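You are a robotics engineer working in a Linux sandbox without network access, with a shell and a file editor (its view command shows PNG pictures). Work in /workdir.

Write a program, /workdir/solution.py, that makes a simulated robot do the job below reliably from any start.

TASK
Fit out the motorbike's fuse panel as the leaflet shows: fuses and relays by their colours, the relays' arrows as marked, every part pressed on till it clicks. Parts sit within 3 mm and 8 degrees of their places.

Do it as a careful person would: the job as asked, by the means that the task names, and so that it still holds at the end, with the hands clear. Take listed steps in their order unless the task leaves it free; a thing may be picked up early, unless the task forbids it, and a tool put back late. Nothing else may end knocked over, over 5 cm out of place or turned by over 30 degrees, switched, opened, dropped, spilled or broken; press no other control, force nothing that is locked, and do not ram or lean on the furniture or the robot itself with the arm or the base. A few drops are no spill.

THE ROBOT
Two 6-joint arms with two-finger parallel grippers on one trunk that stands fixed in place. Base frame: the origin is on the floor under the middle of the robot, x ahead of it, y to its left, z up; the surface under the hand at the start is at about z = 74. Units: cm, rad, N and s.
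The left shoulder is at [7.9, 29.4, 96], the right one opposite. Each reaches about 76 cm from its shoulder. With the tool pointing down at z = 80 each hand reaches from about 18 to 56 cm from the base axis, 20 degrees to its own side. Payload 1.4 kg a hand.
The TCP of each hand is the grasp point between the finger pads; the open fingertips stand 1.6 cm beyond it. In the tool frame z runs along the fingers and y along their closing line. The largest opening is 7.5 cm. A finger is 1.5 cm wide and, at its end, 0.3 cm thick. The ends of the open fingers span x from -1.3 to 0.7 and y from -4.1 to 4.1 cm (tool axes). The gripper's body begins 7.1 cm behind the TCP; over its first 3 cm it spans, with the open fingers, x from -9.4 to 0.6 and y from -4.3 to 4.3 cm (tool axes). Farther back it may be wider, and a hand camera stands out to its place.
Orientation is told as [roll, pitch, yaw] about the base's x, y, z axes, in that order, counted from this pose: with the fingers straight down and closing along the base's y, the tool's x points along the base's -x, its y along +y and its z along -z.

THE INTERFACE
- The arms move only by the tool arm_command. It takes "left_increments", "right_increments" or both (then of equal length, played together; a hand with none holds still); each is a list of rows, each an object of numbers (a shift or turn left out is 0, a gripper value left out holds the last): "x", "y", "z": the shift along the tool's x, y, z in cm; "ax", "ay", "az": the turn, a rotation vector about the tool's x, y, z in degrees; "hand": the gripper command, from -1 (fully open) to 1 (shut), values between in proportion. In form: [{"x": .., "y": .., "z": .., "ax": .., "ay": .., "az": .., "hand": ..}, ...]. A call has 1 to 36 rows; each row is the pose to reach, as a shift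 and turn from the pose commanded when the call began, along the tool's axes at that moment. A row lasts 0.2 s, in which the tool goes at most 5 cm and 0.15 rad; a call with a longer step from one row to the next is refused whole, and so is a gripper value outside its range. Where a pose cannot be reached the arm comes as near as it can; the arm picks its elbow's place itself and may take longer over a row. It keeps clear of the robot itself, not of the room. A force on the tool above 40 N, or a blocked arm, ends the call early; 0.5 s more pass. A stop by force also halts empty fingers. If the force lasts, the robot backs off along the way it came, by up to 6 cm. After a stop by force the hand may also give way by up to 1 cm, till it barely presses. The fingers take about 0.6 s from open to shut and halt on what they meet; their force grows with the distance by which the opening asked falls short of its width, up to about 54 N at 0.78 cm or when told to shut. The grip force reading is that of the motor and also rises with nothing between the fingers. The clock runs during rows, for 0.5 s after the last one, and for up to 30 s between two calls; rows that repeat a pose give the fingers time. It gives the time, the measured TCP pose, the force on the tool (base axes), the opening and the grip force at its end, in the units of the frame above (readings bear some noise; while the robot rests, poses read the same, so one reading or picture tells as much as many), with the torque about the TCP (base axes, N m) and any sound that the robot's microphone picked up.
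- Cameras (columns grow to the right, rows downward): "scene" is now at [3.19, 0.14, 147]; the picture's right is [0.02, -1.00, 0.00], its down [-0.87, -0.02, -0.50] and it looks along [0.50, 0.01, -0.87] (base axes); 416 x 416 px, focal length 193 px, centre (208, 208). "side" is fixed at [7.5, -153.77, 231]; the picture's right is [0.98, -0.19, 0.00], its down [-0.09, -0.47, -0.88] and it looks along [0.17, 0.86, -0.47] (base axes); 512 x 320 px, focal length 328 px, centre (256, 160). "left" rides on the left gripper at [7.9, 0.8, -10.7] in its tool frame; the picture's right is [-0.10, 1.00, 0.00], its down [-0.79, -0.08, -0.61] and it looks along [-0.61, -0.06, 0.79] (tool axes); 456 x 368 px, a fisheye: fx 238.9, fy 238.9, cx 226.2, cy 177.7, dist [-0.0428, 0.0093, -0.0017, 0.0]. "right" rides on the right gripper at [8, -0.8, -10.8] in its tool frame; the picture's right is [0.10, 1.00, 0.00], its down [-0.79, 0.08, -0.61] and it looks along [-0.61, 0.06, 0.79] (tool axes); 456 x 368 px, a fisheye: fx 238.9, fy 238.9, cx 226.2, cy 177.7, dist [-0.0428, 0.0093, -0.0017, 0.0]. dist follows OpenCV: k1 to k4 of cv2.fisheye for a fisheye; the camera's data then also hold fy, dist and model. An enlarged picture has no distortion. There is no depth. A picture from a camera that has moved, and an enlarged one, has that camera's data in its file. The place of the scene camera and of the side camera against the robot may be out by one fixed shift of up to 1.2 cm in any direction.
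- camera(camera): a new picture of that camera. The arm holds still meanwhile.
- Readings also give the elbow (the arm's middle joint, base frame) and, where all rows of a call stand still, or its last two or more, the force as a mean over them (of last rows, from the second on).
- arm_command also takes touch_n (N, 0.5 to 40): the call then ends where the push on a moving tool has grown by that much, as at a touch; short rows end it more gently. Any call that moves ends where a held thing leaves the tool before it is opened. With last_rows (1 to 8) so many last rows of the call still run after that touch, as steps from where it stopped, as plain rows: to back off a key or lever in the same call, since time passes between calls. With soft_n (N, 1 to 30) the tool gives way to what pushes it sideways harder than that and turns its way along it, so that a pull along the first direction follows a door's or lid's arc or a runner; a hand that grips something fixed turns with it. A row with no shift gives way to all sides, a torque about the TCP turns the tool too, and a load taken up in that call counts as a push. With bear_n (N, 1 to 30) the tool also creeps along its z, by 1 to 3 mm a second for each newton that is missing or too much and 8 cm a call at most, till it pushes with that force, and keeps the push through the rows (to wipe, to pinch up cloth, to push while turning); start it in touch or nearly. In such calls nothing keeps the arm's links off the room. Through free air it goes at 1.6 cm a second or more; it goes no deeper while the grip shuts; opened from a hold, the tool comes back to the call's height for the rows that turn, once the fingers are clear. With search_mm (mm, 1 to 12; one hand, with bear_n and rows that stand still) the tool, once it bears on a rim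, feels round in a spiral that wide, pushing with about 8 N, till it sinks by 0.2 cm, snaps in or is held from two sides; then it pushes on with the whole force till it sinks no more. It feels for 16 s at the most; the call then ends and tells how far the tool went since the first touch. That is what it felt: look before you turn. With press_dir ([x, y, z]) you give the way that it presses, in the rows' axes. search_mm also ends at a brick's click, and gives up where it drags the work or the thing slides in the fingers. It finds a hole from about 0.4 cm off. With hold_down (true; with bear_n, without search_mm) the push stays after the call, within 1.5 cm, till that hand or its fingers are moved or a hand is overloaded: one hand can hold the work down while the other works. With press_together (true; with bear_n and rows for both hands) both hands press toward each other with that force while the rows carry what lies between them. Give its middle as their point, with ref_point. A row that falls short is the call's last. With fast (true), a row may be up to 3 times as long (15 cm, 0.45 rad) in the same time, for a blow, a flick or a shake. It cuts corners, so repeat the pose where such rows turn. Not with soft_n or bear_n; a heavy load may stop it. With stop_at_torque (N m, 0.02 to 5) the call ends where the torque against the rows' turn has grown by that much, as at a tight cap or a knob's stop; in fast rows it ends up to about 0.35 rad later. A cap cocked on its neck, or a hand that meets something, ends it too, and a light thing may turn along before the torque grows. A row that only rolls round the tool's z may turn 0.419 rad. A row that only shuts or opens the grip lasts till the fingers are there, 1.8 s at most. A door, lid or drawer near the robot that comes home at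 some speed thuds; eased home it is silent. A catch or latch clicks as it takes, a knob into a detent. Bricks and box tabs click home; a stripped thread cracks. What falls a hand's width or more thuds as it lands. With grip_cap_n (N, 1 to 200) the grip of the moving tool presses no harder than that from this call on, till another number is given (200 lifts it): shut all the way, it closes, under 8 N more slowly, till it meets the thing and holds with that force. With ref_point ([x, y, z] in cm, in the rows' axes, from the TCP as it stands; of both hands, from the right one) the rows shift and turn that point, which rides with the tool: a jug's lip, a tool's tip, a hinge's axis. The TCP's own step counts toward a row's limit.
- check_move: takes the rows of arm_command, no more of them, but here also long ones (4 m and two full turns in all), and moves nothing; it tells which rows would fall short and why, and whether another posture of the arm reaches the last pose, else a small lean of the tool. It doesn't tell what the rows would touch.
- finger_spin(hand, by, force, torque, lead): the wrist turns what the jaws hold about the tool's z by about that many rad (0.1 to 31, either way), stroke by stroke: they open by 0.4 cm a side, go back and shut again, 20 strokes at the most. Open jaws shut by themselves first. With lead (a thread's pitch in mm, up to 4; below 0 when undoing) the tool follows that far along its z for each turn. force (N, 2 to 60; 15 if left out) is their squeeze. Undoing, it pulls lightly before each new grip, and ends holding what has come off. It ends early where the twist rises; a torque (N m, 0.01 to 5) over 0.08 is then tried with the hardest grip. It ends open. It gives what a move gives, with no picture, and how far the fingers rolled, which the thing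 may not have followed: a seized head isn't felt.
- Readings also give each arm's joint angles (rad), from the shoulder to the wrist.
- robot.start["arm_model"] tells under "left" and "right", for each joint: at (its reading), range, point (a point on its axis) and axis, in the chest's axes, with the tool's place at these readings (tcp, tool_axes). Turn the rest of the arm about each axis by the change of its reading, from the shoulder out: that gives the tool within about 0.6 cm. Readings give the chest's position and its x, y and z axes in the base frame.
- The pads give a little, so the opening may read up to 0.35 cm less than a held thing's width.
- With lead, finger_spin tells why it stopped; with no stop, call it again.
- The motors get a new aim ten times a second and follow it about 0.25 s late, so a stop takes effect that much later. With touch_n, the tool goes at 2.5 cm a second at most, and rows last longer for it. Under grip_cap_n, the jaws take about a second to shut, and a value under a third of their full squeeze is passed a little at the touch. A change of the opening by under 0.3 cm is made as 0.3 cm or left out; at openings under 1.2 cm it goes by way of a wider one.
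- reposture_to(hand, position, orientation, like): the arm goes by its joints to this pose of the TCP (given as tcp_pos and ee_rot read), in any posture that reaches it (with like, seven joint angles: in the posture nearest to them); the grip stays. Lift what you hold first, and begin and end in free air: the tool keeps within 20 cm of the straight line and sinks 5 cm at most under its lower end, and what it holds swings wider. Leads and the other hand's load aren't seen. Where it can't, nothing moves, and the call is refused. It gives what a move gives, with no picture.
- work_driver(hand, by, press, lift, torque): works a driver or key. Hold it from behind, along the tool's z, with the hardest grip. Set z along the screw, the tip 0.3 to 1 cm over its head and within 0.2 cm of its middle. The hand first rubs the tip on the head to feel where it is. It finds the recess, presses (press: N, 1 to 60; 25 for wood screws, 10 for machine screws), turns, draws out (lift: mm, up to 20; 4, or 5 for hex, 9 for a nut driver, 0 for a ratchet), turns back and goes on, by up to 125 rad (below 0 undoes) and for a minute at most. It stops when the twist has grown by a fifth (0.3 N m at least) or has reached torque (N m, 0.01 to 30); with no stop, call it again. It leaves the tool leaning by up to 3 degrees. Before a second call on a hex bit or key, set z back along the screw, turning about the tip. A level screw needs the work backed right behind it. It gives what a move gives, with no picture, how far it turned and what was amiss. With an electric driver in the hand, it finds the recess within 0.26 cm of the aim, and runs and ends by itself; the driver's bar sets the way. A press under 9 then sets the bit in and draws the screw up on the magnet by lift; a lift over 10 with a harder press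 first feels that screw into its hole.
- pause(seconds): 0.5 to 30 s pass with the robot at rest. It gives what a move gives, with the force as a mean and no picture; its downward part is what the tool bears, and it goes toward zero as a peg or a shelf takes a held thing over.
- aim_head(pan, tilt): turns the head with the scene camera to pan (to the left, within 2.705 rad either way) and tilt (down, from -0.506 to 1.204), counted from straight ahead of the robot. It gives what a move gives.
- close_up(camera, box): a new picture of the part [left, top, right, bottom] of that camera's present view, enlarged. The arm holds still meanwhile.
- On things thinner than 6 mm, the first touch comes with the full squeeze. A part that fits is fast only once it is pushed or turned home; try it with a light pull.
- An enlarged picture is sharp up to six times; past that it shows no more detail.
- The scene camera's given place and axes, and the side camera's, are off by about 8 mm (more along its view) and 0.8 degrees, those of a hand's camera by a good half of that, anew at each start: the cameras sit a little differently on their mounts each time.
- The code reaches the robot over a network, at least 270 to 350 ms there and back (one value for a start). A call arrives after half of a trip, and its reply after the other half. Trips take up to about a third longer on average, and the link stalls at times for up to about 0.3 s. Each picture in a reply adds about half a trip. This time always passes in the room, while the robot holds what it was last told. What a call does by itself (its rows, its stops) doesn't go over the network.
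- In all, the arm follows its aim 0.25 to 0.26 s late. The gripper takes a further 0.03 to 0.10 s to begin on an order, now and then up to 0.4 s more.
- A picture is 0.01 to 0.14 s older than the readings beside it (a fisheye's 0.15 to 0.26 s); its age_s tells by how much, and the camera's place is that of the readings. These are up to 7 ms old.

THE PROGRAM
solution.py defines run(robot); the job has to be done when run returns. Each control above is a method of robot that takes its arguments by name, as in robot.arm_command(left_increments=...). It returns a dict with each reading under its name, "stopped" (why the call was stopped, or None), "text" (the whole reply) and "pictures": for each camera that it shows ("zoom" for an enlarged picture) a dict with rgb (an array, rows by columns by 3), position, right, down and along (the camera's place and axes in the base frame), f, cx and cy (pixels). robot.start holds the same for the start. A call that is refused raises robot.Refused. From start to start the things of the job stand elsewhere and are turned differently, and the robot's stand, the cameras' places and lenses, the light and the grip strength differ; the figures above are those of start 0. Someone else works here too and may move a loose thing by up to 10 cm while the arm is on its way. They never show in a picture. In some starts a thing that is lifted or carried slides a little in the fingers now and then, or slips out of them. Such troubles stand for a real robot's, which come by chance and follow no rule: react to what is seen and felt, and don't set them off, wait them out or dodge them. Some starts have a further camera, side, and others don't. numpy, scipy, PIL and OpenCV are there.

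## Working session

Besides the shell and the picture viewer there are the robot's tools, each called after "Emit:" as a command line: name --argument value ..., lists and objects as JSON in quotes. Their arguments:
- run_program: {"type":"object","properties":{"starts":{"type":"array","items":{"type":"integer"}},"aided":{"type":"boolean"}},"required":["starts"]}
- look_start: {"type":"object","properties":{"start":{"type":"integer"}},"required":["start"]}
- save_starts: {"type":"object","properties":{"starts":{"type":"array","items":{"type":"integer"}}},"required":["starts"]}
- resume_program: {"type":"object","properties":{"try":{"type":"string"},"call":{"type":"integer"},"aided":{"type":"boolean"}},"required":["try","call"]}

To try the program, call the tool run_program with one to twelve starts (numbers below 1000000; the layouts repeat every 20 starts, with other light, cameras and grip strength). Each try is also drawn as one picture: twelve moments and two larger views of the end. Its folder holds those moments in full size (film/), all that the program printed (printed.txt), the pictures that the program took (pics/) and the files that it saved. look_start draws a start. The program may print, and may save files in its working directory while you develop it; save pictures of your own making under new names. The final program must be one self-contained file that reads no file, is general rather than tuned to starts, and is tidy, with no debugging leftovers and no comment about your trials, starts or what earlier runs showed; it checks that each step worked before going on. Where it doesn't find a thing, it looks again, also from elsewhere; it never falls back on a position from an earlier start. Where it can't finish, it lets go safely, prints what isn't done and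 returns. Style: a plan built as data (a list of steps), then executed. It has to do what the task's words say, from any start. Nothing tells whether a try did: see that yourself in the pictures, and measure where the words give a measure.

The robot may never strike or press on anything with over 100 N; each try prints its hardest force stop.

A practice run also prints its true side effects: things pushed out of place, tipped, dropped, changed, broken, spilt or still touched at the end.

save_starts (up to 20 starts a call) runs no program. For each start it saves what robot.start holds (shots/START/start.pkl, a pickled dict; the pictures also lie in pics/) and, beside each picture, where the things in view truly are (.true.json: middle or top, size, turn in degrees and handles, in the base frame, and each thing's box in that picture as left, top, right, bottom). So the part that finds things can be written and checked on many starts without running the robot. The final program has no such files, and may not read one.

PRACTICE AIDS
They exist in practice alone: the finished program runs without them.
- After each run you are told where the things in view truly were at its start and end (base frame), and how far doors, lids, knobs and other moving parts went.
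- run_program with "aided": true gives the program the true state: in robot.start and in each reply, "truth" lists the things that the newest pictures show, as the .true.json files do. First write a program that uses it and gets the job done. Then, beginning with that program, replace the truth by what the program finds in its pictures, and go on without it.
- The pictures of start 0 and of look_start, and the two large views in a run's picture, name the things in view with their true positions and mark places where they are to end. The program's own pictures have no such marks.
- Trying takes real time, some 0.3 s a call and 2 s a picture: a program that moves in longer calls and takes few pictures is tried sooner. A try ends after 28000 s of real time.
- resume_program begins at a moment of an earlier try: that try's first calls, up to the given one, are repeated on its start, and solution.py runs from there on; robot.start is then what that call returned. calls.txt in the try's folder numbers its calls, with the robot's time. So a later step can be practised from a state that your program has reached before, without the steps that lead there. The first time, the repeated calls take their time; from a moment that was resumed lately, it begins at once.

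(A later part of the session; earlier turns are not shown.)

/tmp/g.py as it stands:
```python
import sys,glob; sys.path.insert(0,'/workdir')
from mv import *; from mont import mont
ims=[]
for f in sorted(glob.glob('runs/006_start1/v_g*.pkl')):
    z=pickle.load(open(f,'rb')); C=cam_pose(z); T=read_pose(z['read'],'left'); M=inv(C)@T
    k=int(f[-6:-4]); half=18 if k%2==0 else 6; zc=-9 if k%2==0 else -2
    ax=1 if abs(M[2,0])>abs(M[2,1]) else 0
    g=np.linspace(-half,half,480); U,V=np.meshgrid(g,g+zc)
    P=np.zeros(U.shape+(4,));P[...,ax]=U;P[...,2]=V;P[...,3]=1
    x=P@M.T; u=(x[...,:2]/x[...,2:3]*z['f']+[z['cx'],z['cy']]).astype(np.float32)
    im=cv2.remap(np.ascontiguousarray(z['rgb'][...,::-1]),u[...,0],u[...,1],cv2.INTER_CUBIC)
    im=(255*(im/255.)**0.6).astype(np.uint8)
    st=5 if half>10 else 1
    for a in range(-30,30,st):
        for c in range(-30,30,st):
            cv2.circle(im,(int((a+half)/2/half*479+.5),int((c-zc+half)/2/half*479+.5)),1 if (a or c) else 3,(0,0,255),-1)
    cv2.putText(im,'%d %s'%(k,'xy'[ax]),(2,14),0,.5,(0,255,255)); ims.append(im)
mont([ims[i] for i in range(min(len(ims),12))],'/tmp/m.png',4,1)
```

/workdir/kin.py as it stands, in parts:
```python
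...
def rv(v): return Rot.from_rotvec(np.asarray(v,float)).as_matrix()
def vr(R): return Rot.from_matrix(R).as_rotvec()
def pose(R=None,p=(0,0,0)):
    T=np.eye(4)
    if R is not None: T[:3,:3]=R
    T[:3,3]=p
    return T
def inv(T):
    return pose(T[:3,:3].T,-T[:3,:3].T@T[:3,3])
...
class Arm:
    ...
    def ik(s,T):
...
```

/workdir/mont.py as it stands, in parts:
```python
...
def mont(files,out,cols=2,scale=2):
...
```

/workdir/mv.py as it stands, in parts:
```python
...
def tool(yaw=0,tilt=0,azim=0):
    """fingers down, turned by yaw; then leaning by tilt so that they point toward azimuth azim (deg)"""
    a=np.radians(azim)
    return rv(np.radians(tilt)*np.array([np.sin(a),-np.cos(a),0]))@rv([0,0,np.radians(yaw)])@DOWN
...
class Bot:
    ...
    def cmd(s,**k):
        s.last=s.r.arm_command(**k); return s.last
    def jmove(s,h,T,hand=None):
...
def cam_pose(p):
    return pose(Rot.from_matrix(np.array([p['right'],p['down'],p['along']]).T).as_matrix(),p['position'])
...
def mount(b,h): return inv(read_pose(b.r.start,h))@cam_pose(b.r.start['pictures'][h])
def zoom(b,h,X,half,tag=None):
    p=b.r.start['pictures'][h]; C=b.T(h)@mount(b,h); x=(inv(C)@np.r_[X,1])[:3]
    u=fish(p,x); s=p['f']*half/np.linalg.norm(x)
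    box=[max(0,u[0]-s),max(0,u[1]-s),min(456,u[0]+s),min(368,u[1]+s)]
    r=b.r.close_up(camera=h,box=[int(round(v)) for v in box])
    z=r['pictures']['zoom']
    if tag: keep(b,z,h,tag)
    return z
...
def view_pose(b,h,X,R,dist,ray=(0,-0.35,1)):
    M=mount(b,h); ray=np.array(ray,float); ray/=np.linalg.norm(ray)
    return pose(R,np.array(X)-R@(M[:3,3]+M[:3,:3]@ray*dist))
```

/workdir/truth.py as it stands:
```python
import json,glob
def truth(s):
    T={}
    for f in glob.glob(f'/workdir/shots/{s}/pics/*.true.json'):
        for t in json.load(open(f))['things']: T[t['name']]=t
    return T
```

View /tmp/m.png

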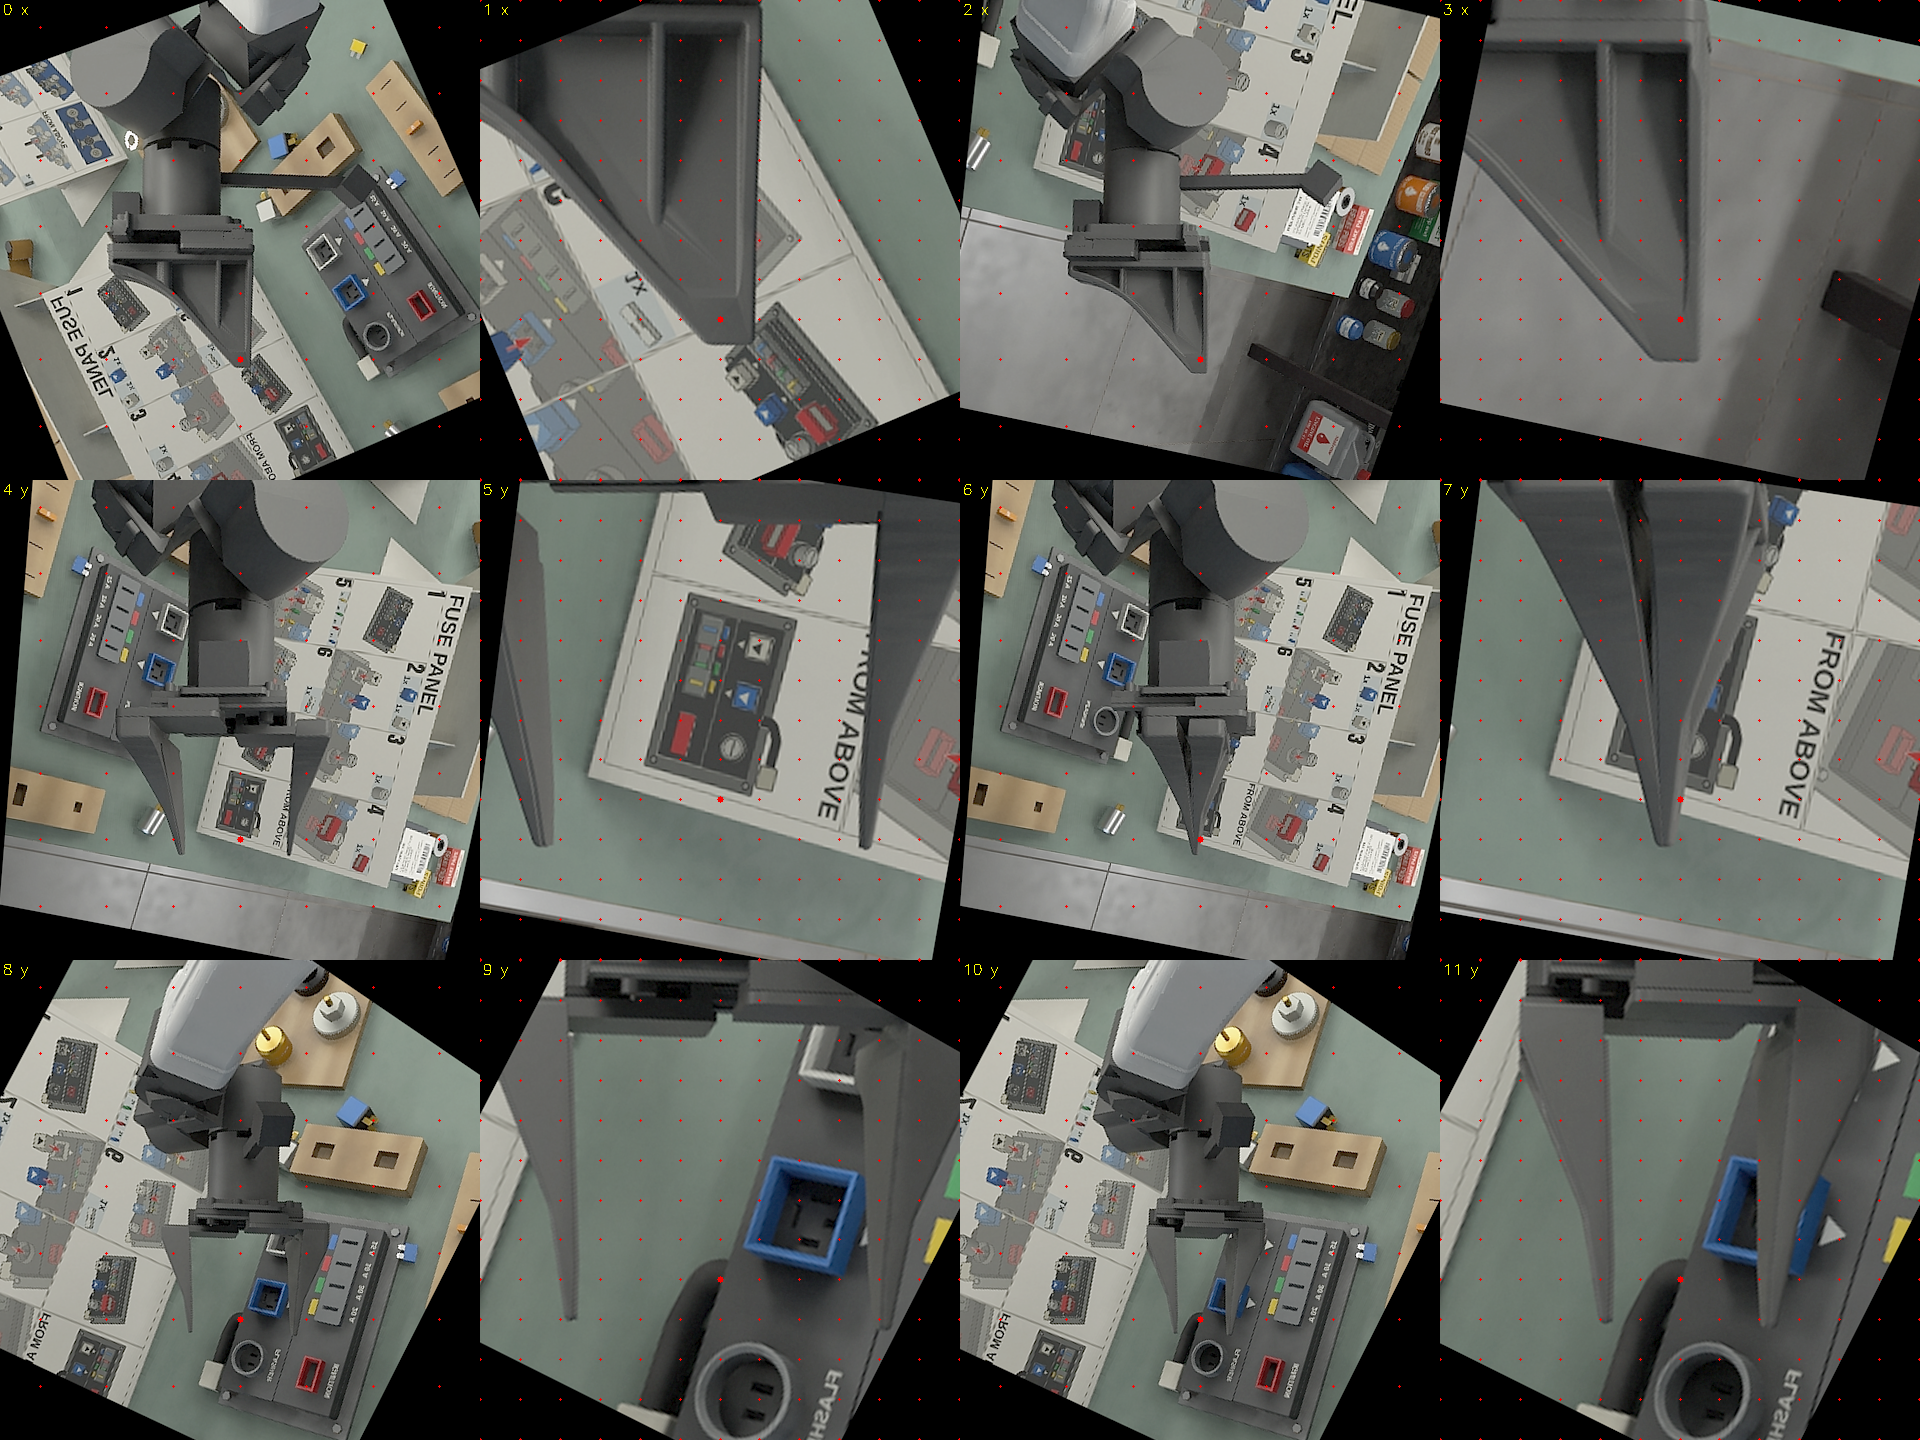

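```bash
cd /workdir
cat > /tmp/r.py <<'E'
import sys,glob,json; sys.path.insert(0,'/workdir')
from mv import *; from mont import mont
z=json.load(open('runs/002_start0/pics/006_zoom.json')); im0=cv2.imread('runs/002_start0/pics/006_zoom.png')
C=cam_pose(z); M=inv(C)
X,Y=np.meshgrid(np.linspace(62,40,880),np.linspace(15,-15,1200),indexing='ij')
P=np.stack([X,Y,0*X+77.5,0*X+1],-1); x=P@M.T; u=(x[...,:2]/x[...,2:3]*z['f']+[z['cx']-.5,z['cy']-.5]).astype(np.float32)
im=cv2.remap(im0,u[...,0],u[...,1],cv2.INTER_CUBIC); im=(255*(im/255.)**0.7).astype(np.uint8)
for a in range(40,63):
  for c in range(-15,16): cv2.circle(im,((15-c)*40,(62-a)*40),2 if a%5==0 and c%5==0 else 1,(0,255,255),-1)
cv2.imwrite('/tmp/m.png',im)
E
python3 /tmp/r.py
```

```text
(no output)
```

View /tmp/m.png

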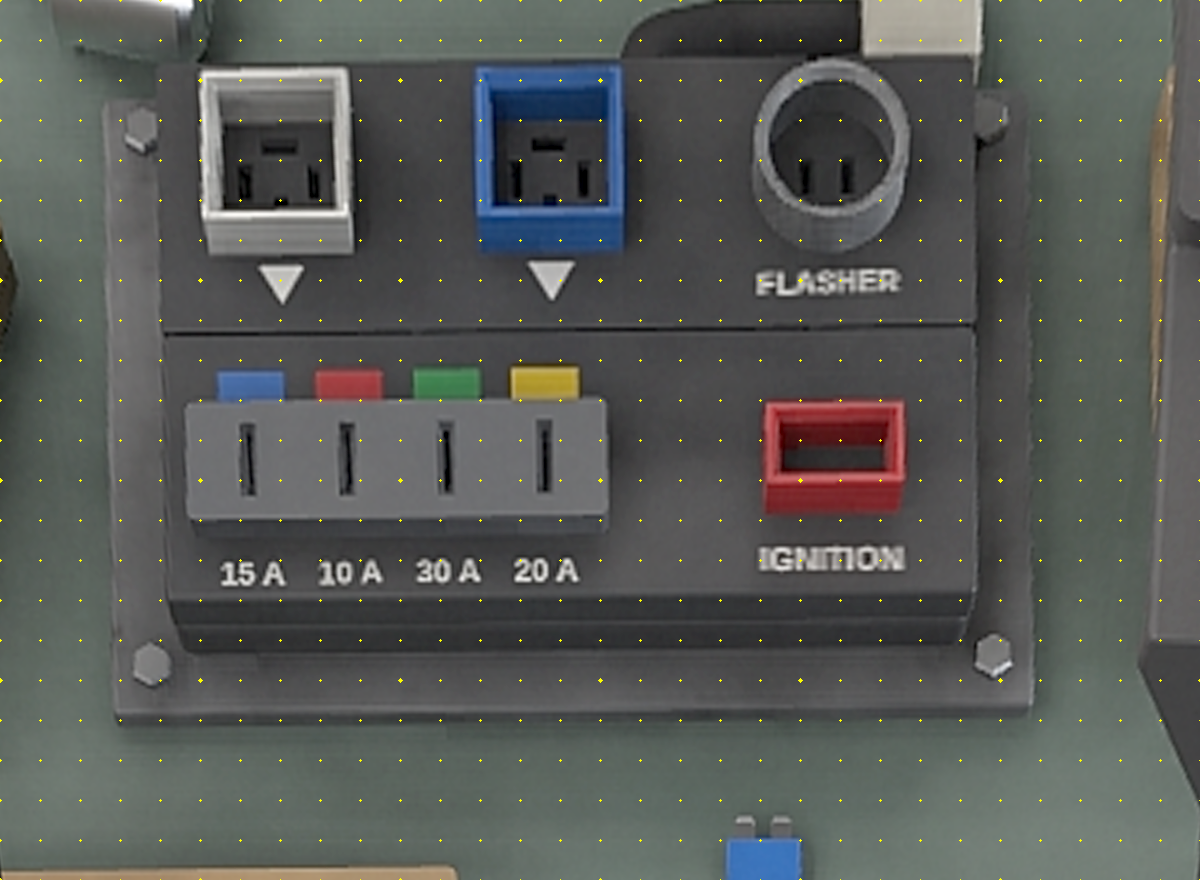

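```bash
cd /workdir; cat > vis.py <<'E'
import cv2
import numpy as np
from kin import rv, vr, pose, inv


def unit(v):
    v = np.asarray(v, float)
    return v / (np.linalg.norm(v, axis=-1, keepdims=True) + 1e-12)


def apply(T, X):
    return np.asarray(X) @ T[:3, :3].T + T[:3, 3]


def twist(x):
    return pose(rv(x[3:]), x[:3])


def untwist(T):
    return np.r_[T[:3, 3], vr(T[:3, :3])]


# name: (hue direction in degrees or None, brightness rank)
PAINTS = {'any': (None, 0), 'blue': (248, 0), 'red': (32, 0), 'green': (166, 0), 'yellow': (78, 0),
          'brass': (66, 0), 'wood': (56, 0), 'white': (None, 4), 'grey': (None, 3), 'dark': (None, 2),
          'black': (None, 1), 'metal': (None, 0), 'hidden': (None, 0)}
PAINT = {name: i for i, name in enumerate(PAINTS)}
HUE = np.array([(0, 0) if h is None else (np.cos(np.radians(h)), np.sin(np.radians(h))) for h, _ in PAINTS.values()])
RANK = np.array([r for _, r in PAINTS.values()])


def chroma(rgb):
    r, g, b = rgb[..., 0], rgb[..., 1], rgb[..., 2]
    return np.stack([r - g, (r + g) / 2 - b], -1) / (r + g + b + 25)[..., None]


def prism(outline, z0, z1, paint, at=(0, 0, 0), axes='xyz', radius=0.0, weight=1.0):
    """A convex outline drawn out along the last of the axes."""
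    ends = [np.c_[outline, np.broadcast_to(z, len(outline))][:, [axes.index(a) for a in 'xyz']] + at for z in (z0, z1)]
    return np.array(ends), paint, radius, weight


def box(at, size, paint, radius=0.0, weight=1.0):
    outline = np.array([(-1, -1), (1, -1), (1, 1), (-1, 1)]) * size[:2] / 2
    return prism(outline, -size[2] / 2, size[2] / 2, paint, at, radius=radius, weight=weight)


def circle(r, n=24, start=0.0):
    a = start + np.arange(n) * 2 * np.pi / n
    return r * np.c_[np.cos(a), np.sin(a)]


def collar(outer, inner, z0, z1, paint, at):
    n = len(outer)
    return [prism(np.array([outer[i], outer[(i + 1) % n], inner[(i + 1) % n], inner[i]]), z0, z1, paint, at) for i in range(n)]


class Shape:
    """A union of convex solids with their planes and edges."""

    def __init__(self, solids):
        self.solids = solids
        planes, edges = [], []
        for k, (ends, _, _, _) in enumerate(solids):
            lo, hi = ends
            n, mid = len(lo), ends.mean((0, 1))
            nxt = np.roll(np.arange(n), -1)
            N = np.vstack([np.cross(lo[nxt] + hi[nxt] - lo - hi, hi + hi[nxt] - lo - lo[nxt]),
                           np.cross(lo - mid, lo[nxt] - mid).sum(0), np.cross(hi - mid, hi[nxt] - mid).sum(0)])
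            P = np.vstack([(lo + hi + lo[nxt] + hi[nxt]) / 4, lo.mean(0), hi.mean(0)])
            N = unit(N) * np.sign(((P - mid) * N).sum(1))[:, None]
            planes.append(np.c_[N, (N * P).sum(1)])
            for i in range(n):
                edges += [(*lo[i], *lo[nxt[i]], *N[i], *N[n], k), (*hi[i], *hi[nxt[i]], *N[i], *N[n + 1], k),
                          (*lo[i], *hi[i], *N[i], *N[i - 1 if i else n - 1], k)]
        self.planes = planes
        edges = np.array(edges)
        self.a, self.b, self.n1, self.n2 = (edges[:, i:i + 3] for i in (0, 3, 6, 9))
        self.owner = edges[:, 12].astype(int)
        self.paint = np.array([PAINT[s[1]] for s in solids])
        self.radius = np.array([s[2] for s in solids])
        self.weight = np.array([s[3] for s in solids])
        self.points = np.vstack([s[0].reshape(-1, 3) for s in solids])
        self.centres = np.array([s[0].mean((0, 1)) for s in solids])
        self.spans = np.array([np.linalg.norm(s[0] - c, axis=-1).max() for s, c in zip(solids, self.centres)])

    def cast(self, eye, rays):
        """Distance, solid and face normal that each unit ray meets first."""
        depth, solid, normal = np.full(len(rays), np.inf), np.full(len(rays), -1), np.zeros((len(rays), 3))
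        to = self.centres - eye
        near = (to ** 2).sum(1) - np.maximum(rays @ to.T, 0) ** 2 < self.spans ** 2
        for k in np.flatnonzero(near.any(0)):
            i = np.flatnonzero(near[:, k])
            N, d = self.planes[k][:, :3], self.planes[k][:, 3]
            slope = rays[i] @ N.T
            t = (d - N @ eye) / np.where(np.abs(slope) < 1e-9, 1e-9, slope)
            enter = np.where(slope <= -1e-9, t, -np.inf)
            face, t0 = enter.argmax(1), enter.max(1)
            hit = (t0 < np.where(slope > -1e-9, t, np.inf).min(1)) & (t0 > 0) & (t0 < depth[i])
            depth[i[hit]], solid[i[hit]], normal[i[hit]] = t0[hit], k, N[face[hit]]
        return depth, solid, normal


class View:
    """An undistorted picture, its camera's pose, and the things that may hide others in it."""

    def __init__(self, picture, camera, screens=()):
        self.rgb = cv2.GaussianBlur(picture['rgb'].astype(np.float32), (0, 0), 0.7)
        self.f, self.c = picture['f'], np.array([picture['cx'], picture['cy']]) - 0.5
        self.camera, self.screens = camera, list(screens)
        self.size = np.array(self.rgb.shape[1::-1])

    def pixel(self, X):
        return X[..., :2] / np.maximum(X[..., 2:], 1e-3) * self.f + self.c

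    def project(self, X):
        return self.pixel(apply(inv(self.camera), X))

    def ray(self, u):
        u = np.asarray(u, float)
        return unit(np.concatenate([(u - self.c) / self.f, np.ones(u.shape[:-1] + (1,))], -1))

    def sample(self, u):
        u = u.astype(np.float32).reshape(len(u), -1, 2)
        return cv2.remap(self.rgb, u[..., 0], u[..., 1], cv2.INTER_LINEAR, borderMode=cv2.BORDER_REPLICATE)

    def hidden(self, u, depth):
        out = np.zeros(len(u), bool)
        for shape, T in self.screens:
            M = inv(T) @ self.camera
            out |= shape.cast(M[:3, 3], self.ray(u) @ M[:3, :3].T)[0] < depth
        return out


class Outline:
    """Points on the edges of a shape that a view should show."""

    def __init__(self, view, shape, T, spacing):
        M = inv(view.camera) @ T
        eye = inv(M)[:3, 3]
        s = shape
        f1, f2 = (((eye - s.a) * n).sum(1) > 0 for n in (s.n1, s.n2))
        A, B = apply(M, s.a), apply(M, s.b)
        length = np.minimum(np.linalg.norm(view.pixel(A) - view.pixel(B), axis=1), 3000)
        use = ((f1 != f2) | (f1 & ((s.n1 * s.n2).sum(1) < 0.8))) & (length > 1.5) & (np.minimum(A[:, 2], B[:, 2]) > 1)
        count = np.where(use & (s.weight[s.owner] > 0), np.ceil(length / spacing), 0).astype(int)
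        e = np.repeat(np.arange(len(count)), count)
        t = (np.arange(len(e)) - np.repeat(np.cumsum(count) - count, count) + 0.5) / count[e]
        X = s.a[e] + t[:, None] * (s.b - s.a)[e]
        along, outward = unit(s.b - s.a)[e], (s.n1 + s.n2)[e]
        side = unit(np.cross(along, X - eye))
        side *= np.where((side * outward).sum(1) < 0, -1, 1)[:, None]
        rim = (f1 != f2)[e]
        inset = s.radius[s.owner[e], None] * (np.where(rim[:, None], side, unit(outward))
                                              - outward / (1.01 + (s.n1 * s.n2).sum(1))[e, None])
        Xc = apply(M, X)
        u, depth = view.pixel(Xc), np.linalg.norm(Xc, axis=1)
        n = unit(view.pixel(apply(M, X + 0.01 * along)) - u) @ np.array([[0, 1], [-1, 0]])
        n *= np.where(((view.pixel(apply(M, X + 0.01 * side)) - u) * n).sum(1) < 0, -1, 1)[:, None]
        keep = np.flatnonzero(((u > 3) & (u < view.size - 4)).all(1))
        if len(keep):
            keep = keep[s.cast(eye, unit(X[keep] - eye))[0] > depth[keep] - 0.03]
        for shift in (-4, 4):
            keep = keep[~view.hidden(u[keep] + shift * n[keep], depth[keep] - 0.02)]
        (d0, k0, m0), (d1, k1, m1) = (s.cast(eye, view.ray(u[keep] + shift * n[keep]) @ M[:3, :3]) for shift in (-1.2, 1.2))
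        p0, p1 = (np.where(k < 0, 0, s.paint[k]) for k in (k0, k1))
        real = ((p0 != p1) | ((m0 * m1).sum(1) < 0.8)) & (p0 != PAINT['hidden']) & (p1 != PAINT['hidden'])
        keep = keep[real]
        self.view, self.edge, self.t, self.inset = view, e[keep], t[keep], inset[keep]
        self.X, self.n = (X + inset)[keep], n[keep]
        self.u = view.pixel(apply(M, self.X))
        self.inner, self.outer = p0[real], p1[real]
        self.weight = (np.minimum(length / np.maximum(count, 1) / spacing, 1) * s.weight[s.owner])[self.edge] \
            * np.where(self.inner == self.outer, 0.4, 1)

    def measure(self, reach):
        """Rate every offset along the normals as the place of the edge."""
        self.offsets = np.arange(-reach, reach + 1.0)
        if not len(self.u):
            self.rating = np.zeros((0, len(self.offsets)))
            return self
        line = self.u[:, None] + np.arange(-reach - 3, reach + 4.0)[:, None] * self.n[:, None]
        tangent = (self.n @ np.array([[0, 1], [-1, 0]]))[:, None]
        rgb = sum(self.view.sample(line + k * tangent) for k in (-1.5, 0, 1.5)) / 3
        step = np.linalg.norm(rgb[:, 2:] - rgb[:, :-2], axis=2)
        before, here, after = step[:, 1:-3], step[:, 2:-2], step[:, 3:-1]
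        peak = (here >= before) & (here > after)
        self.exact = self.offsets + np.clip((after - before) / (2 * (2 * here - before - after) + 1e-6), -0.5, 0.5)
        inside, outside = (rgb[:, :-6] + rgb[:, 1:-5]) / 2, (rgb[:, 5:-1] + rgb[:, 6:]) / 2
        level = (inside + outside).mean(2) / 2
        rating = peak * here ** 2 / (here ** 2 + (5 + 0.09 * level) ** 2)
        ci, co = chroma(inside), chroma(outside)
        differ = (self.inner != self.outer)[:, None]
        for paint, own, other in ((self.inner, ci, co), (self.outer, co, ci)):
            hue = HUE[paint][:, None]
            strength = (own * hue).sum(2)
            like = smooth(strength, 0.02, 0.12) * smooth(strength / (np.linalg.norm(own, axis=2) + 1e-6), 0.7, 0.9)
            like *= np.where(differ, smooth(((own - other) * hue).sum(2), 0.0, 0.08), 1)
            plain = 1 - 0.9 * smooth(np.linalg.norm(own, axis=2), 0.14, 0.3)
            rating *= np.where(hue.any(2), like, np.where(paint[:, None] > 0, plain, 1))
        r0, r1 = RANK[self.inner], RANK[self.outer]
        sign = np.sign(r0 - r1) * ((r0 > 0) & (r1 > 0))
        rating *= np.where(sign[:, None] * (inside - outside).sum(2) < 0, 0.1, 1)
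        self.rating = rating * ((line[:, 3:-3] > 1) & (line[:, 3:-3] < self.view.size - 2)).all(2)
        return self

    def match(self, shift, blur):
        """Where each edge lies if it is expected at shift, and how sure that is."""
        w = self.rating * np.exp(-0.5 * ((self.exact - shift[:, None]) / blur) ** 2)
        total = w.sum(1)
        return (w * self.exact).sum(1) / (total + 1e-9), total / (total + 0.25), w.max(1, initial=0)

    def slopes(self, T):
        M = inv(self.view.camera) @ T
        X = apply(M, self.X)
        g = self.view.f / X[:, 2:] * np.c_[self.n, -(self.n * X[:, :2]).sum(1) / X[:, 2]] @ M[:3, :3]
        return ((self.view.pixel(X) - self.u) * self.n).sum(1), np.c_[g, np.cross(self.X, g)]


def smooth(x, lo, hi):
    t = np.clip((x - lo) / (hi - lo), 0, 1)
    return t * t * (3 - 2 * t)


def doubt(shift, turn, frame=np.eye(4)):
    """Information matrix for standard deviations (cm, degrees) along the axes of a frame given in the thing's own."""
    F = inv(frame)
    A = np.block([[F[:3, :3], np.cross(F[:3, 3], F[:3, :3].T).T], [np.zeros((3, 3)), F[:3, :3]]])
    sigma = np.r_[np.broadcast_to(shift, 3), np.radians(np.broadcast_to(turn, 3))]
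    return A.T @ np.diag(sigma ** -2.0) @ A


class Fit:
    """The pose of a shape that best explains the edges in some views, given a prior."""

    def __init__(self, views, shape, T, info, reach, spacing=7, prior=None, stages=None):
        prior = T if prior is None else prior
        stages = stages or [r for r in (reach, reach / 2.2) if r > 6] + [6, 4]
        for r in stages:
            self.outlines = [Outline(v, shape, T, spacing).measure(int(r * 1.3) + 1) for v in views]
            lines = [o for o in self.outlines if len(o.u)]
            H = info
            for blur in np.geomspace(r / 1.7, max(r / 4.5, 1.0), 6):
                H, g = info.copy(), info @ untwist(inv(T) @ prior)
                for o in lines:
                    shift, J = o.slopes(T)
                    place, sure, _ = o.match(shift, blur)
                    w = sure * o.weight * spacing / 14 / blur ** 2
                    H += (J.T * w) @ J
                    g += J.T @ (w * (place - shift))
                T = T @ twist(1.25 * np.linalg.solve(H, g))
        self.T, self.info = T, H
        self.support = [o.match(o.slopes(T)[0], 1.5)[2] if len(o.u) else np.zeros(0) for o in self.outlines]
        self.length = sum(o.weight.sum() for o in self.outlines) * spacing
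        self.found = sum(s @ o.weight for s, o in zip(self.support, self.outlines)) * spacing
        self.score = self.found / (self.length + 20)
E
cat > dev.py <<'E'
import pickle,glob,cv2,numpy as np
from vis import *; from kin import *; from mv import cam_pose; from mont import mont
np.set_printoptions(precision=3,suppress=True,linewidth=170)
def load(f):
    z=pickle.load(open(f,'rb')); v=View(z,cam_pose(z)); v.z=z; v.name=f; return v
def draw(v,shape,T,scale=1.5,gamma=0.7,spacing=5):
    im=(255*(np.clip(v.rgb[...,::-1],0,255)/255.)**gamma).astype(np.uint8); im=cv2.resize(im,None,fx=scale,fy=scale,interpolation=cv2.INTER_CUBIC)
    for sh,TT in (zip(shape,T) if isinstance(shape,list) else [(shape,T)]):
        o=Outline(v,sh,TT,spacing).measure(5)
        if not len(o.u): continue
        s=o.match(np.zeros(len(o.u)),1.5)[2]
        for u,k in zip(o.u,s): cv2.circle(im,tuple(int(round(((a+.5)*scale-.5)*8)) for a in u),7,(0,255,0) if k>.35 else (255,0,255),-1,cv2.LINE_AA,3)
    return im
def refine(build,P,items,free=None,iters=4,sig=0.3):
    """items: list of [view,T]; fit dims P and poses"""
    free=free or list(P); P0=dict(P)
    for it in range(iters):
        S=build(P); D=[build({**P,k:P[k]+1e-3}) for k in free]
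        H=np.diag([(1/sig**2)]*len(free)); g=np.array([(P0[k]-P[k])/sig**2 for k in free]); sc=[]
        for item in items:
            v,T=item; info=doubt(3,10); f=Fit([v],S,T,info,6); item[1]=T=f.T; sc.append(f.score)
            o=Outline(v,S,T,5).measure(10); sh,J=o.slopes(T); pl,sure,_=o.match(sh,max(4-it,1.3))
            w=sure*o.weight
            X=lambda s:s.a[o.edge]+o.t[:,None]*(s.b-s.a)[o.edge]
            K=np.array([((X(d)-X(S))*J[:,:3]).sum(1)/1e-3 for d in D]).T
            A=(J.T*w)@J+info; B=(J.T*w)@K; r=pl-sh
            H+=(K.T*w)@K-B.T@np.linalg.solve(A,B); g+=K.T@(w*r)-B.T@np.linalg.solve(A,J.T@(w*r))
        dx=np.linalg.solve(H,g)
        for k,d in zip(free,dx): P[k]+=d
        print(it,np.round(sc,2))
    sd=np.sqrt(np.diag(np.linalg.inv(H)))
    print(', '.join('%s=%.3f(%d)'%(k,P[k],s*1000) for k,s in zip(free,sd)))
    return P
E
cat > t_panel.py <<'E'
from dev import *
P=dict(px=8.,py=12.,pz=.4,bx=6.6,by=10.,top=3.4,rx=3.75,wy=7.2,bly=.4,fy=-6.45,ro=1.83,ri=1.5,rh=1.4,fo=1.9,fi=1.6,fh=1.4,fx=3.75,
 kx=-3.6,ky=4.2,kw=1.48,kl=5.15,kh=.6,sy=4.2,sp=2.4,sl=.87,sw=.17,sx=-3.6,cx0=-1.8,cx1=-1.05,cw=.82,ix=-3.55,iy=-6.5,iox=1.0,ioy=1.72,iix=.7,iiy=1.42,ih=1.0,tx0=.62,tx1=1.62,tw=.55,ox=0.,seam=0.)
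sq=np.array([(-1,-1),(1,-1),(1,1),(-1,1)])
def build(P):
    g=type('o',(),P); t=g.top
    S=[box((g.ox,0,g.pz/2),(2*g.px,2*g.py,g.pz),'dark',weight=.5),box((0,0,(t+g.pz)/2),(2*g.bx,2*g.by,t-g.pz),'dark',weight=.3),
       box((g.kx,g.ky,t+g.kh/2),(2*g.kw,2*g.kl,g.kh),'grey')]
    for y,c in((g.wy,'white'),(g.bly,'blue')):
        S+=collar(sq*g.ro,sq*g.ri,t,t+g.rh,c,(g.rx,y,0))
        S.append(prism(np.array([(g.tx0,0),(g.tx1,-g.tw),(g.tx1,g.tw)]),t,t+.01,'white',(0,y,0)))
    S+=collar(circle(g.fo,20),circle(g.fi,20),t,t+g.fh,'grey',(g.fx,g.fy,0))
    S+=collar(sq*(g.iox,g.ioy),sq*(g.iix,g.iiy),t,t+g.ih,'red',(g.ix,g.iy,0))
    for i,c in enumerate(('yellow','green','red','blue')):
        y=g.sy+(i-1.5)*g.sp
        S.append(box(((g.cx0+g.cx1)/2,y,t+.005),(g.cx1-g.cx0,2*g.cw,.01),c))
        S.append(box((g.sx,y,t+g.kh),(2*g.sl,2*g.sw,.01),'black'))
    return Shape(S)
if __name__=='__main__':
    S=build(P); items=[]
    for f in sorted(glob.glob('runs/004_start1/v_?z*.pkl')):
        v=load(f); T0=pose(rv([0,0,0]),(41.3,14.3,74)); best=None
        for dx in(-1,0,1):
          for dy in(-1,0,1):
            F=Fit([v],S,T0@pose(p=(dx,dy,0)),doubt(2,5),25,spacing=10)
            if best is None or F.score>best.score: best=F
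        print(f,round(best.score,2),untwist(best.T)*[1,1,1,57.3,57.3,57.3]); items.append([v,best.T])
    P=refine(build,P,items,[k for k in P if k not in('sp','seam')],6)
    pickle.dump((P,[(v.name,T) for v,T in items]),open('/tmp/panel.pkl','wb'))
    mont([draw(v,build(P),T,1.4) for v,T in [items[i] for i in (0,2,3,4,6,7)]],'/tmp/m.png',3,1)
E
time python3 t_panel.py
```

```text
runs/004_start1/v_Lz0.pkl 0.66 [40.848 16.942 73.922  1.609  1.99  -0.326]
runs/004_start1/v_Lz1.pkl 0.66 [41.038 16.8   73.798  1.984  3.241  0.213]
runs/004_start1/v_Lz2.pkl 0.71 [41.23  16.091 73.407  0.139  2.113 -0.102]
runs/004_start1/v_Lz3.pkl 0.73 [40.286 16.953 73.839  2.406  2.584 -0.026]
runs/004_start1/v_Lz4.pkl 0.67 [40.835 15.476 73.533 -0.006  2.797  0.084]
runs/004_start1/v_Lz6.pkl 0.59 [41.312 16.188 73.221  0.915  4.104 -0.295]
runs/004_start1/v_Rz1.pkl 0.28 [41.44  16.501 74.647  6.059  0.884 -1.544]
runs/004_start1/v_Rz2.pkl 0.21 [41.252 14.458 75.619  4.387 -6.136  0.358]
runs/004_start1/v_Rz4.pkl 0.25 [41.414 14.7   75.444  9.066 -2.838 -0.184]
0 [0.66 0.66 0.7  0.73 0.67 0.64 0.28 0.2  0.25]
1 [0.77 0.73 0.8  0.81 0.77 0.62 0.3  0.21 0.24]
2 [0.78 0.74 0.8  0.8  0.79 0.63 0.3  0.21 0.24]
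3 [0.78 0.75 0.8  0.81 0.8  0.7  0.29 0.21 0.21]
4 [0.81 0.76 0.82 0.82 0.81 0.72 0.29 0.21 0.21]
5 [0.82 0.77 0.83 0.83 0.82 0.72 0.28 0.21 0.21]
px=7.778(12), py=11.752(15), pz=0.658(17), bx=6.466(11), by=9.905(14), top=3.568(19), rx=3.575(10), wy=7.031(11), bly=0.419(10), fy=-6.396(11), ro=1.747(3), ri=1.479(4), rh=1.275(8), fo=1.848(6), fi=1.613(8), fh=1.314(14), fx=3.605(13), kx=-3.607(11), ky=4.232(11), kw=1.390(3), kl=5.111(7), kh=0.766(8), sy=4.239(11), sl=0.871(6), sw=0.186(2), sx=-3.614(13), cx0=-1.732(11), cx1=-1.015(11), cw=0.810(5), ix=-3.609(12), iy=-6.422(13), iox=0.947(6), ioy=1.653(9), iix=0.687(9), iiy=1.353(14), ih=1.207(16), tx0=0.617(25), tx1=1.535(14), tw=0.578(16), ox=-0.024(12)
real	0m10.789s
user	0m13.512s
sys	0m0.180s
```

View /tmp/m.png

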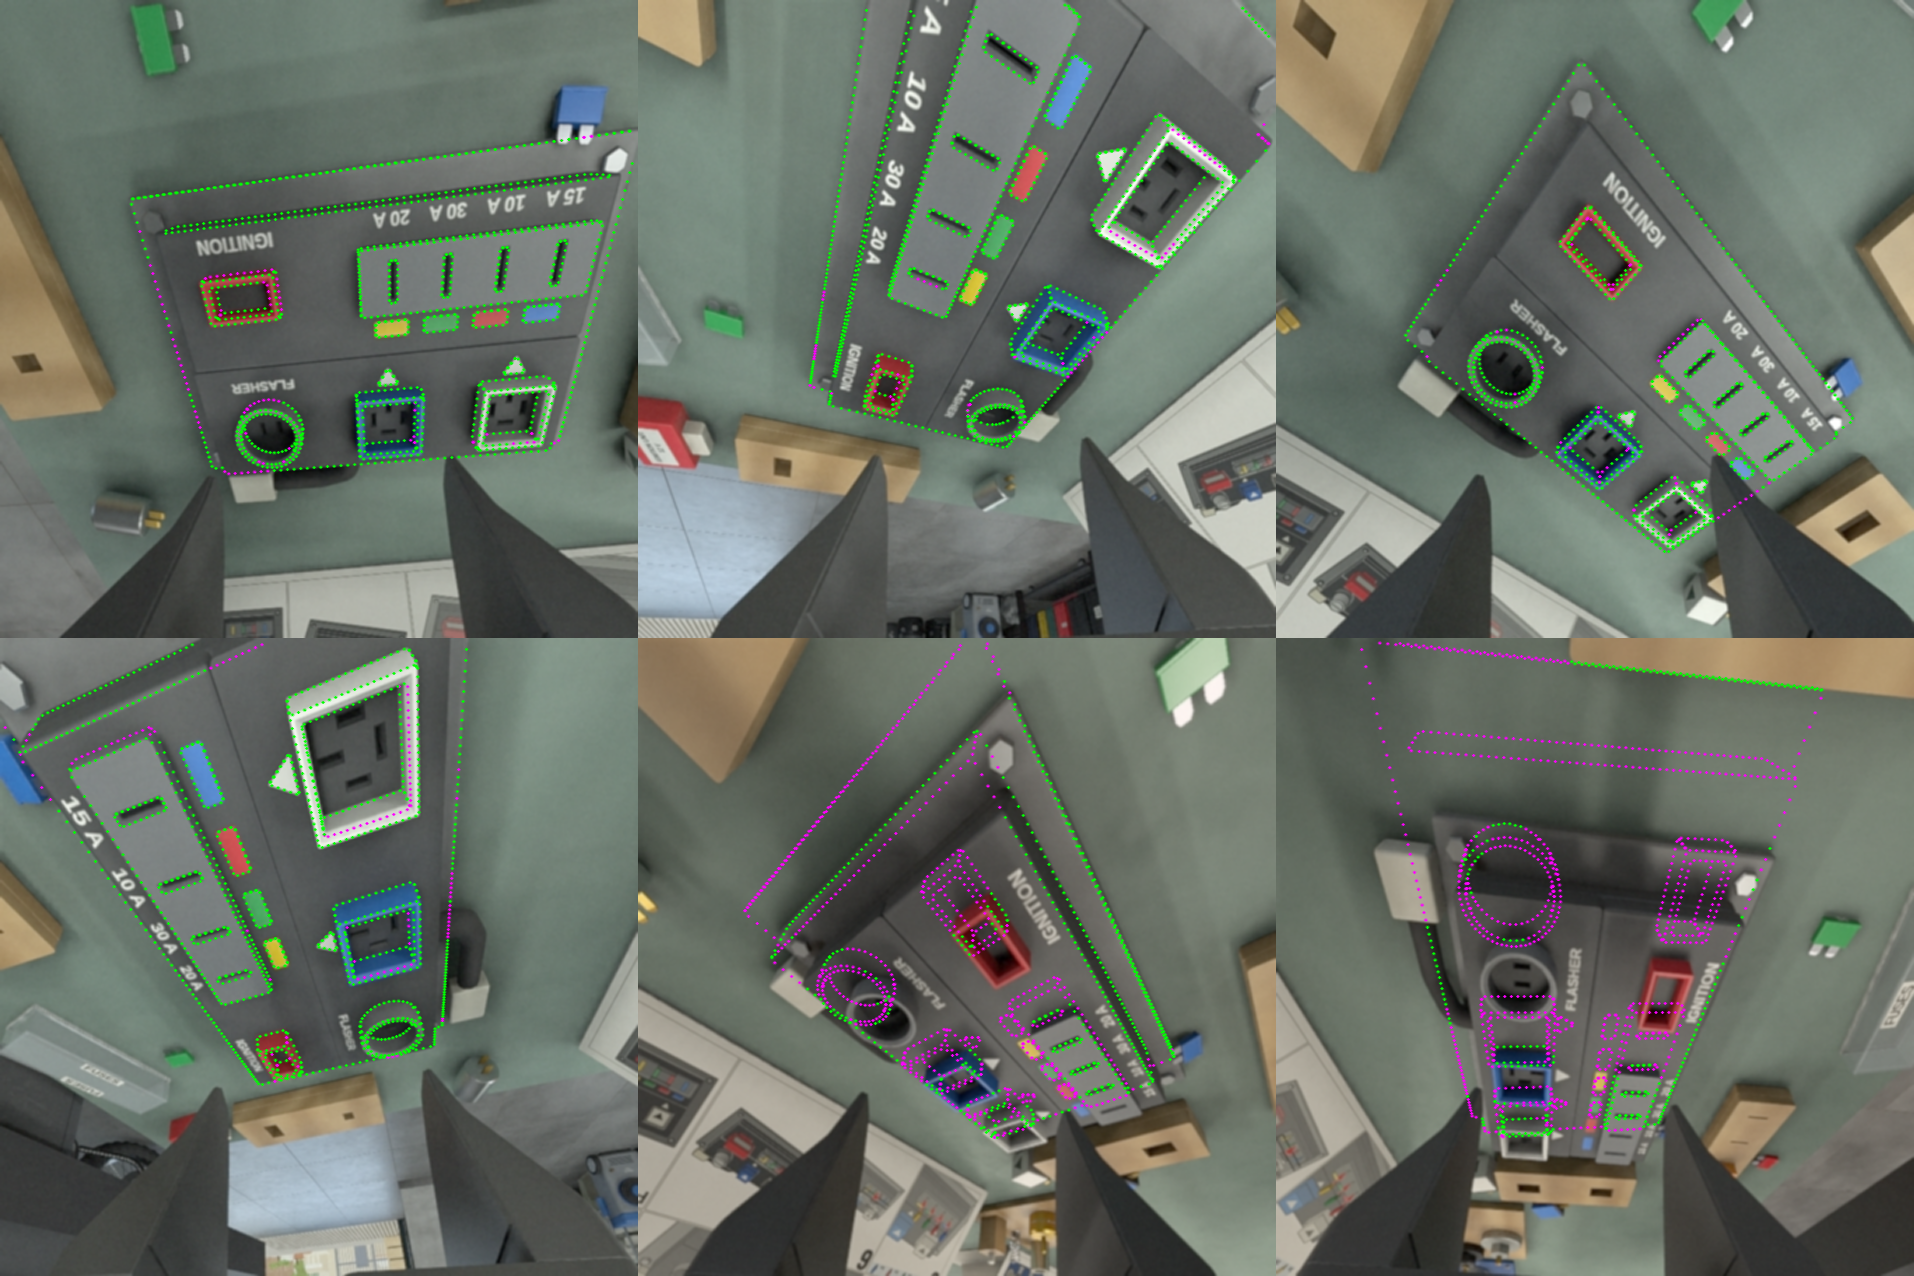

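```bash
cd /workdir; sed -i 's/(41.3,14.3,74)/(41,17,74)/' t_panel.py; python3 t_panel.py | tail -12; cat > solution.py <<'E'
import sys,os,time; sys.path.insert(0,'/workdir')
from mv import *
from truth import truth
def run(robot):
    b=Bot(robot); rng=np.random.default_rng(1)
    P=np.array([41.,17,78]) if robot.start['left_tcp_pos']==pickle.load(open('/workdir/shots/1/start.pkl','rb'))['left_tcp_pos'] else np.array([51.,2,78])
    b.jmove('right',pose(tool(yaw=-50),[24,-56,100]))
    for h,sg in(('left',1),('right',-1)):
        a=b.arm[h]; L=[]
        while len(L)<20:
            R=tool(rng.uniform(-110,110),rng.uniform(0,40),rng.uniform(-180,180))
            T=view_pose(b,h,P,R,rng.uniform(20,28),ray=(rng.uniform(-.2,.2),-0.3,1))
            q,m=a.ik(T); C=T@mount(b,h)
            if m>0.08 and T[2,3]>87 and T[0,3]<P[0]+8 and C[2,3]>92: L.append((q,T))
        q=b.q(h); k=0
        while L:
            i=int(np.argmin([np.abs(x[0]-q).max() for x in L])); q,T=L.pop(i)
            b.jmove(h,T); b.last=robot.pause(seconds=0.5)
            zoom(b,h,P,11,f'{h[0]}{k:02d}'); k+=1
            print(h,np.round((b.T(h)-T)[:3,3],2),np.round(np.degrees(b.q(h)-q),1),b.last[h+'_contact_force'])
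        b.jmove(h,view_pose(b,h,P,tool(-sg*10,15,-sg*30),22,ray=(0,-0.3,1)))
        for ax in 'xyz':
            for d in (.1,.1,.1,.1,.1,-.1,-.1,-.1,-.1,-.1,-.1):
                T=b.T(h); b.cmd(**{h+'_increments':[{ax:d}]})
                print(ax,d,np.round((inv(T)@b.T(h))[:3,3],2),b.last[h+'_contact_force']) if h=='left' else None
            if h=='left':
              for d in (1,-1):
                b.cmd(**{h+'_increments':[{ax:d},{ax:0}]}); b.last=robot.pause(seconds=0.5); zoom(b,h,P,11,f'{h[0]}{k:02d}'); k+=1
        b.jmove(h,pose(tool(yaw=sg*50),[24,sg*56,100]))
E
```

```text
runs/004_start1/v_Lz4.pkl 0.68 [40.836 15.482 73.539 -0.015  2.782  0.09 ]
runs/004_start1/v_Lz6.pkl 0.63 [41.226 16.198 73.303  0.671  3.791 -0.044]
runs/004_start1/v_Rz1.pkl 0.67 [41.37  18.6   75.049  5.816  1.343 -1.366]
runs/004_start1/v_Rz2.pkl 0.68 [40.703 19.577 75.151  5.855  0.915 -0.818]
runs/004_start1/v_Rz4.pkl 0.6 [41.29  18.964 75.973  5.971  1.312 -0.759]
0 [0.66 0.66 0.7  0.73 0.67 0.64 0.66 0.67 0.6 ]
1 [0.78 0.73 0.79 0.81 0.77 0.66 0.71 0.73 0.62]
2 [0.77 0.74 0.79 0.8  0.79 0.68 0.72 0.73 0.62]
3 [0.78 0.75 0.8  0.81 0.8  0.71 0.73 0.74 0.63]
4 [0.8  0.77 0.82 0.82 0.82 0.71 0.74 0.75 0.64]
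5 [0.81 0.77 0.83 0.82 0.83 0.72 0.73 0.75 0.65]
px=7.772(11), py=11.680(14), pz=0.600(15), bx=6.454(11), by=9.968(13), top=3.417(16), rx=3.593(10), wy=7.029(11), bly=0.411(9), fy=-6.388(10), ro=1.753(3), ri=1.466(4), rh=1.249(8), fo=1.839(5), fi=1.639(7), fh=1.364(12), fx=3.634(12), kx=-3.605(11), ky=4.230(11), kw=1.385(3), kl=5.106(7), kh=0.806(7), sy=4.239(10), sl=0.869(6), sw=0.188(2), sx=-3.614(12), cx0=-1.726(11), cx1=-1.007(11), cw=0.808(5), ix=-3.601(11), iy=-6.415(11), iox=0.944(5), ioy=1.642(7), iix=0.694(7), iiy=1.369(12), ih=1.248(12), tx0=0.630(25), tx1=1.549(13), tw=0.580(16), ox=-0.048(11)
```

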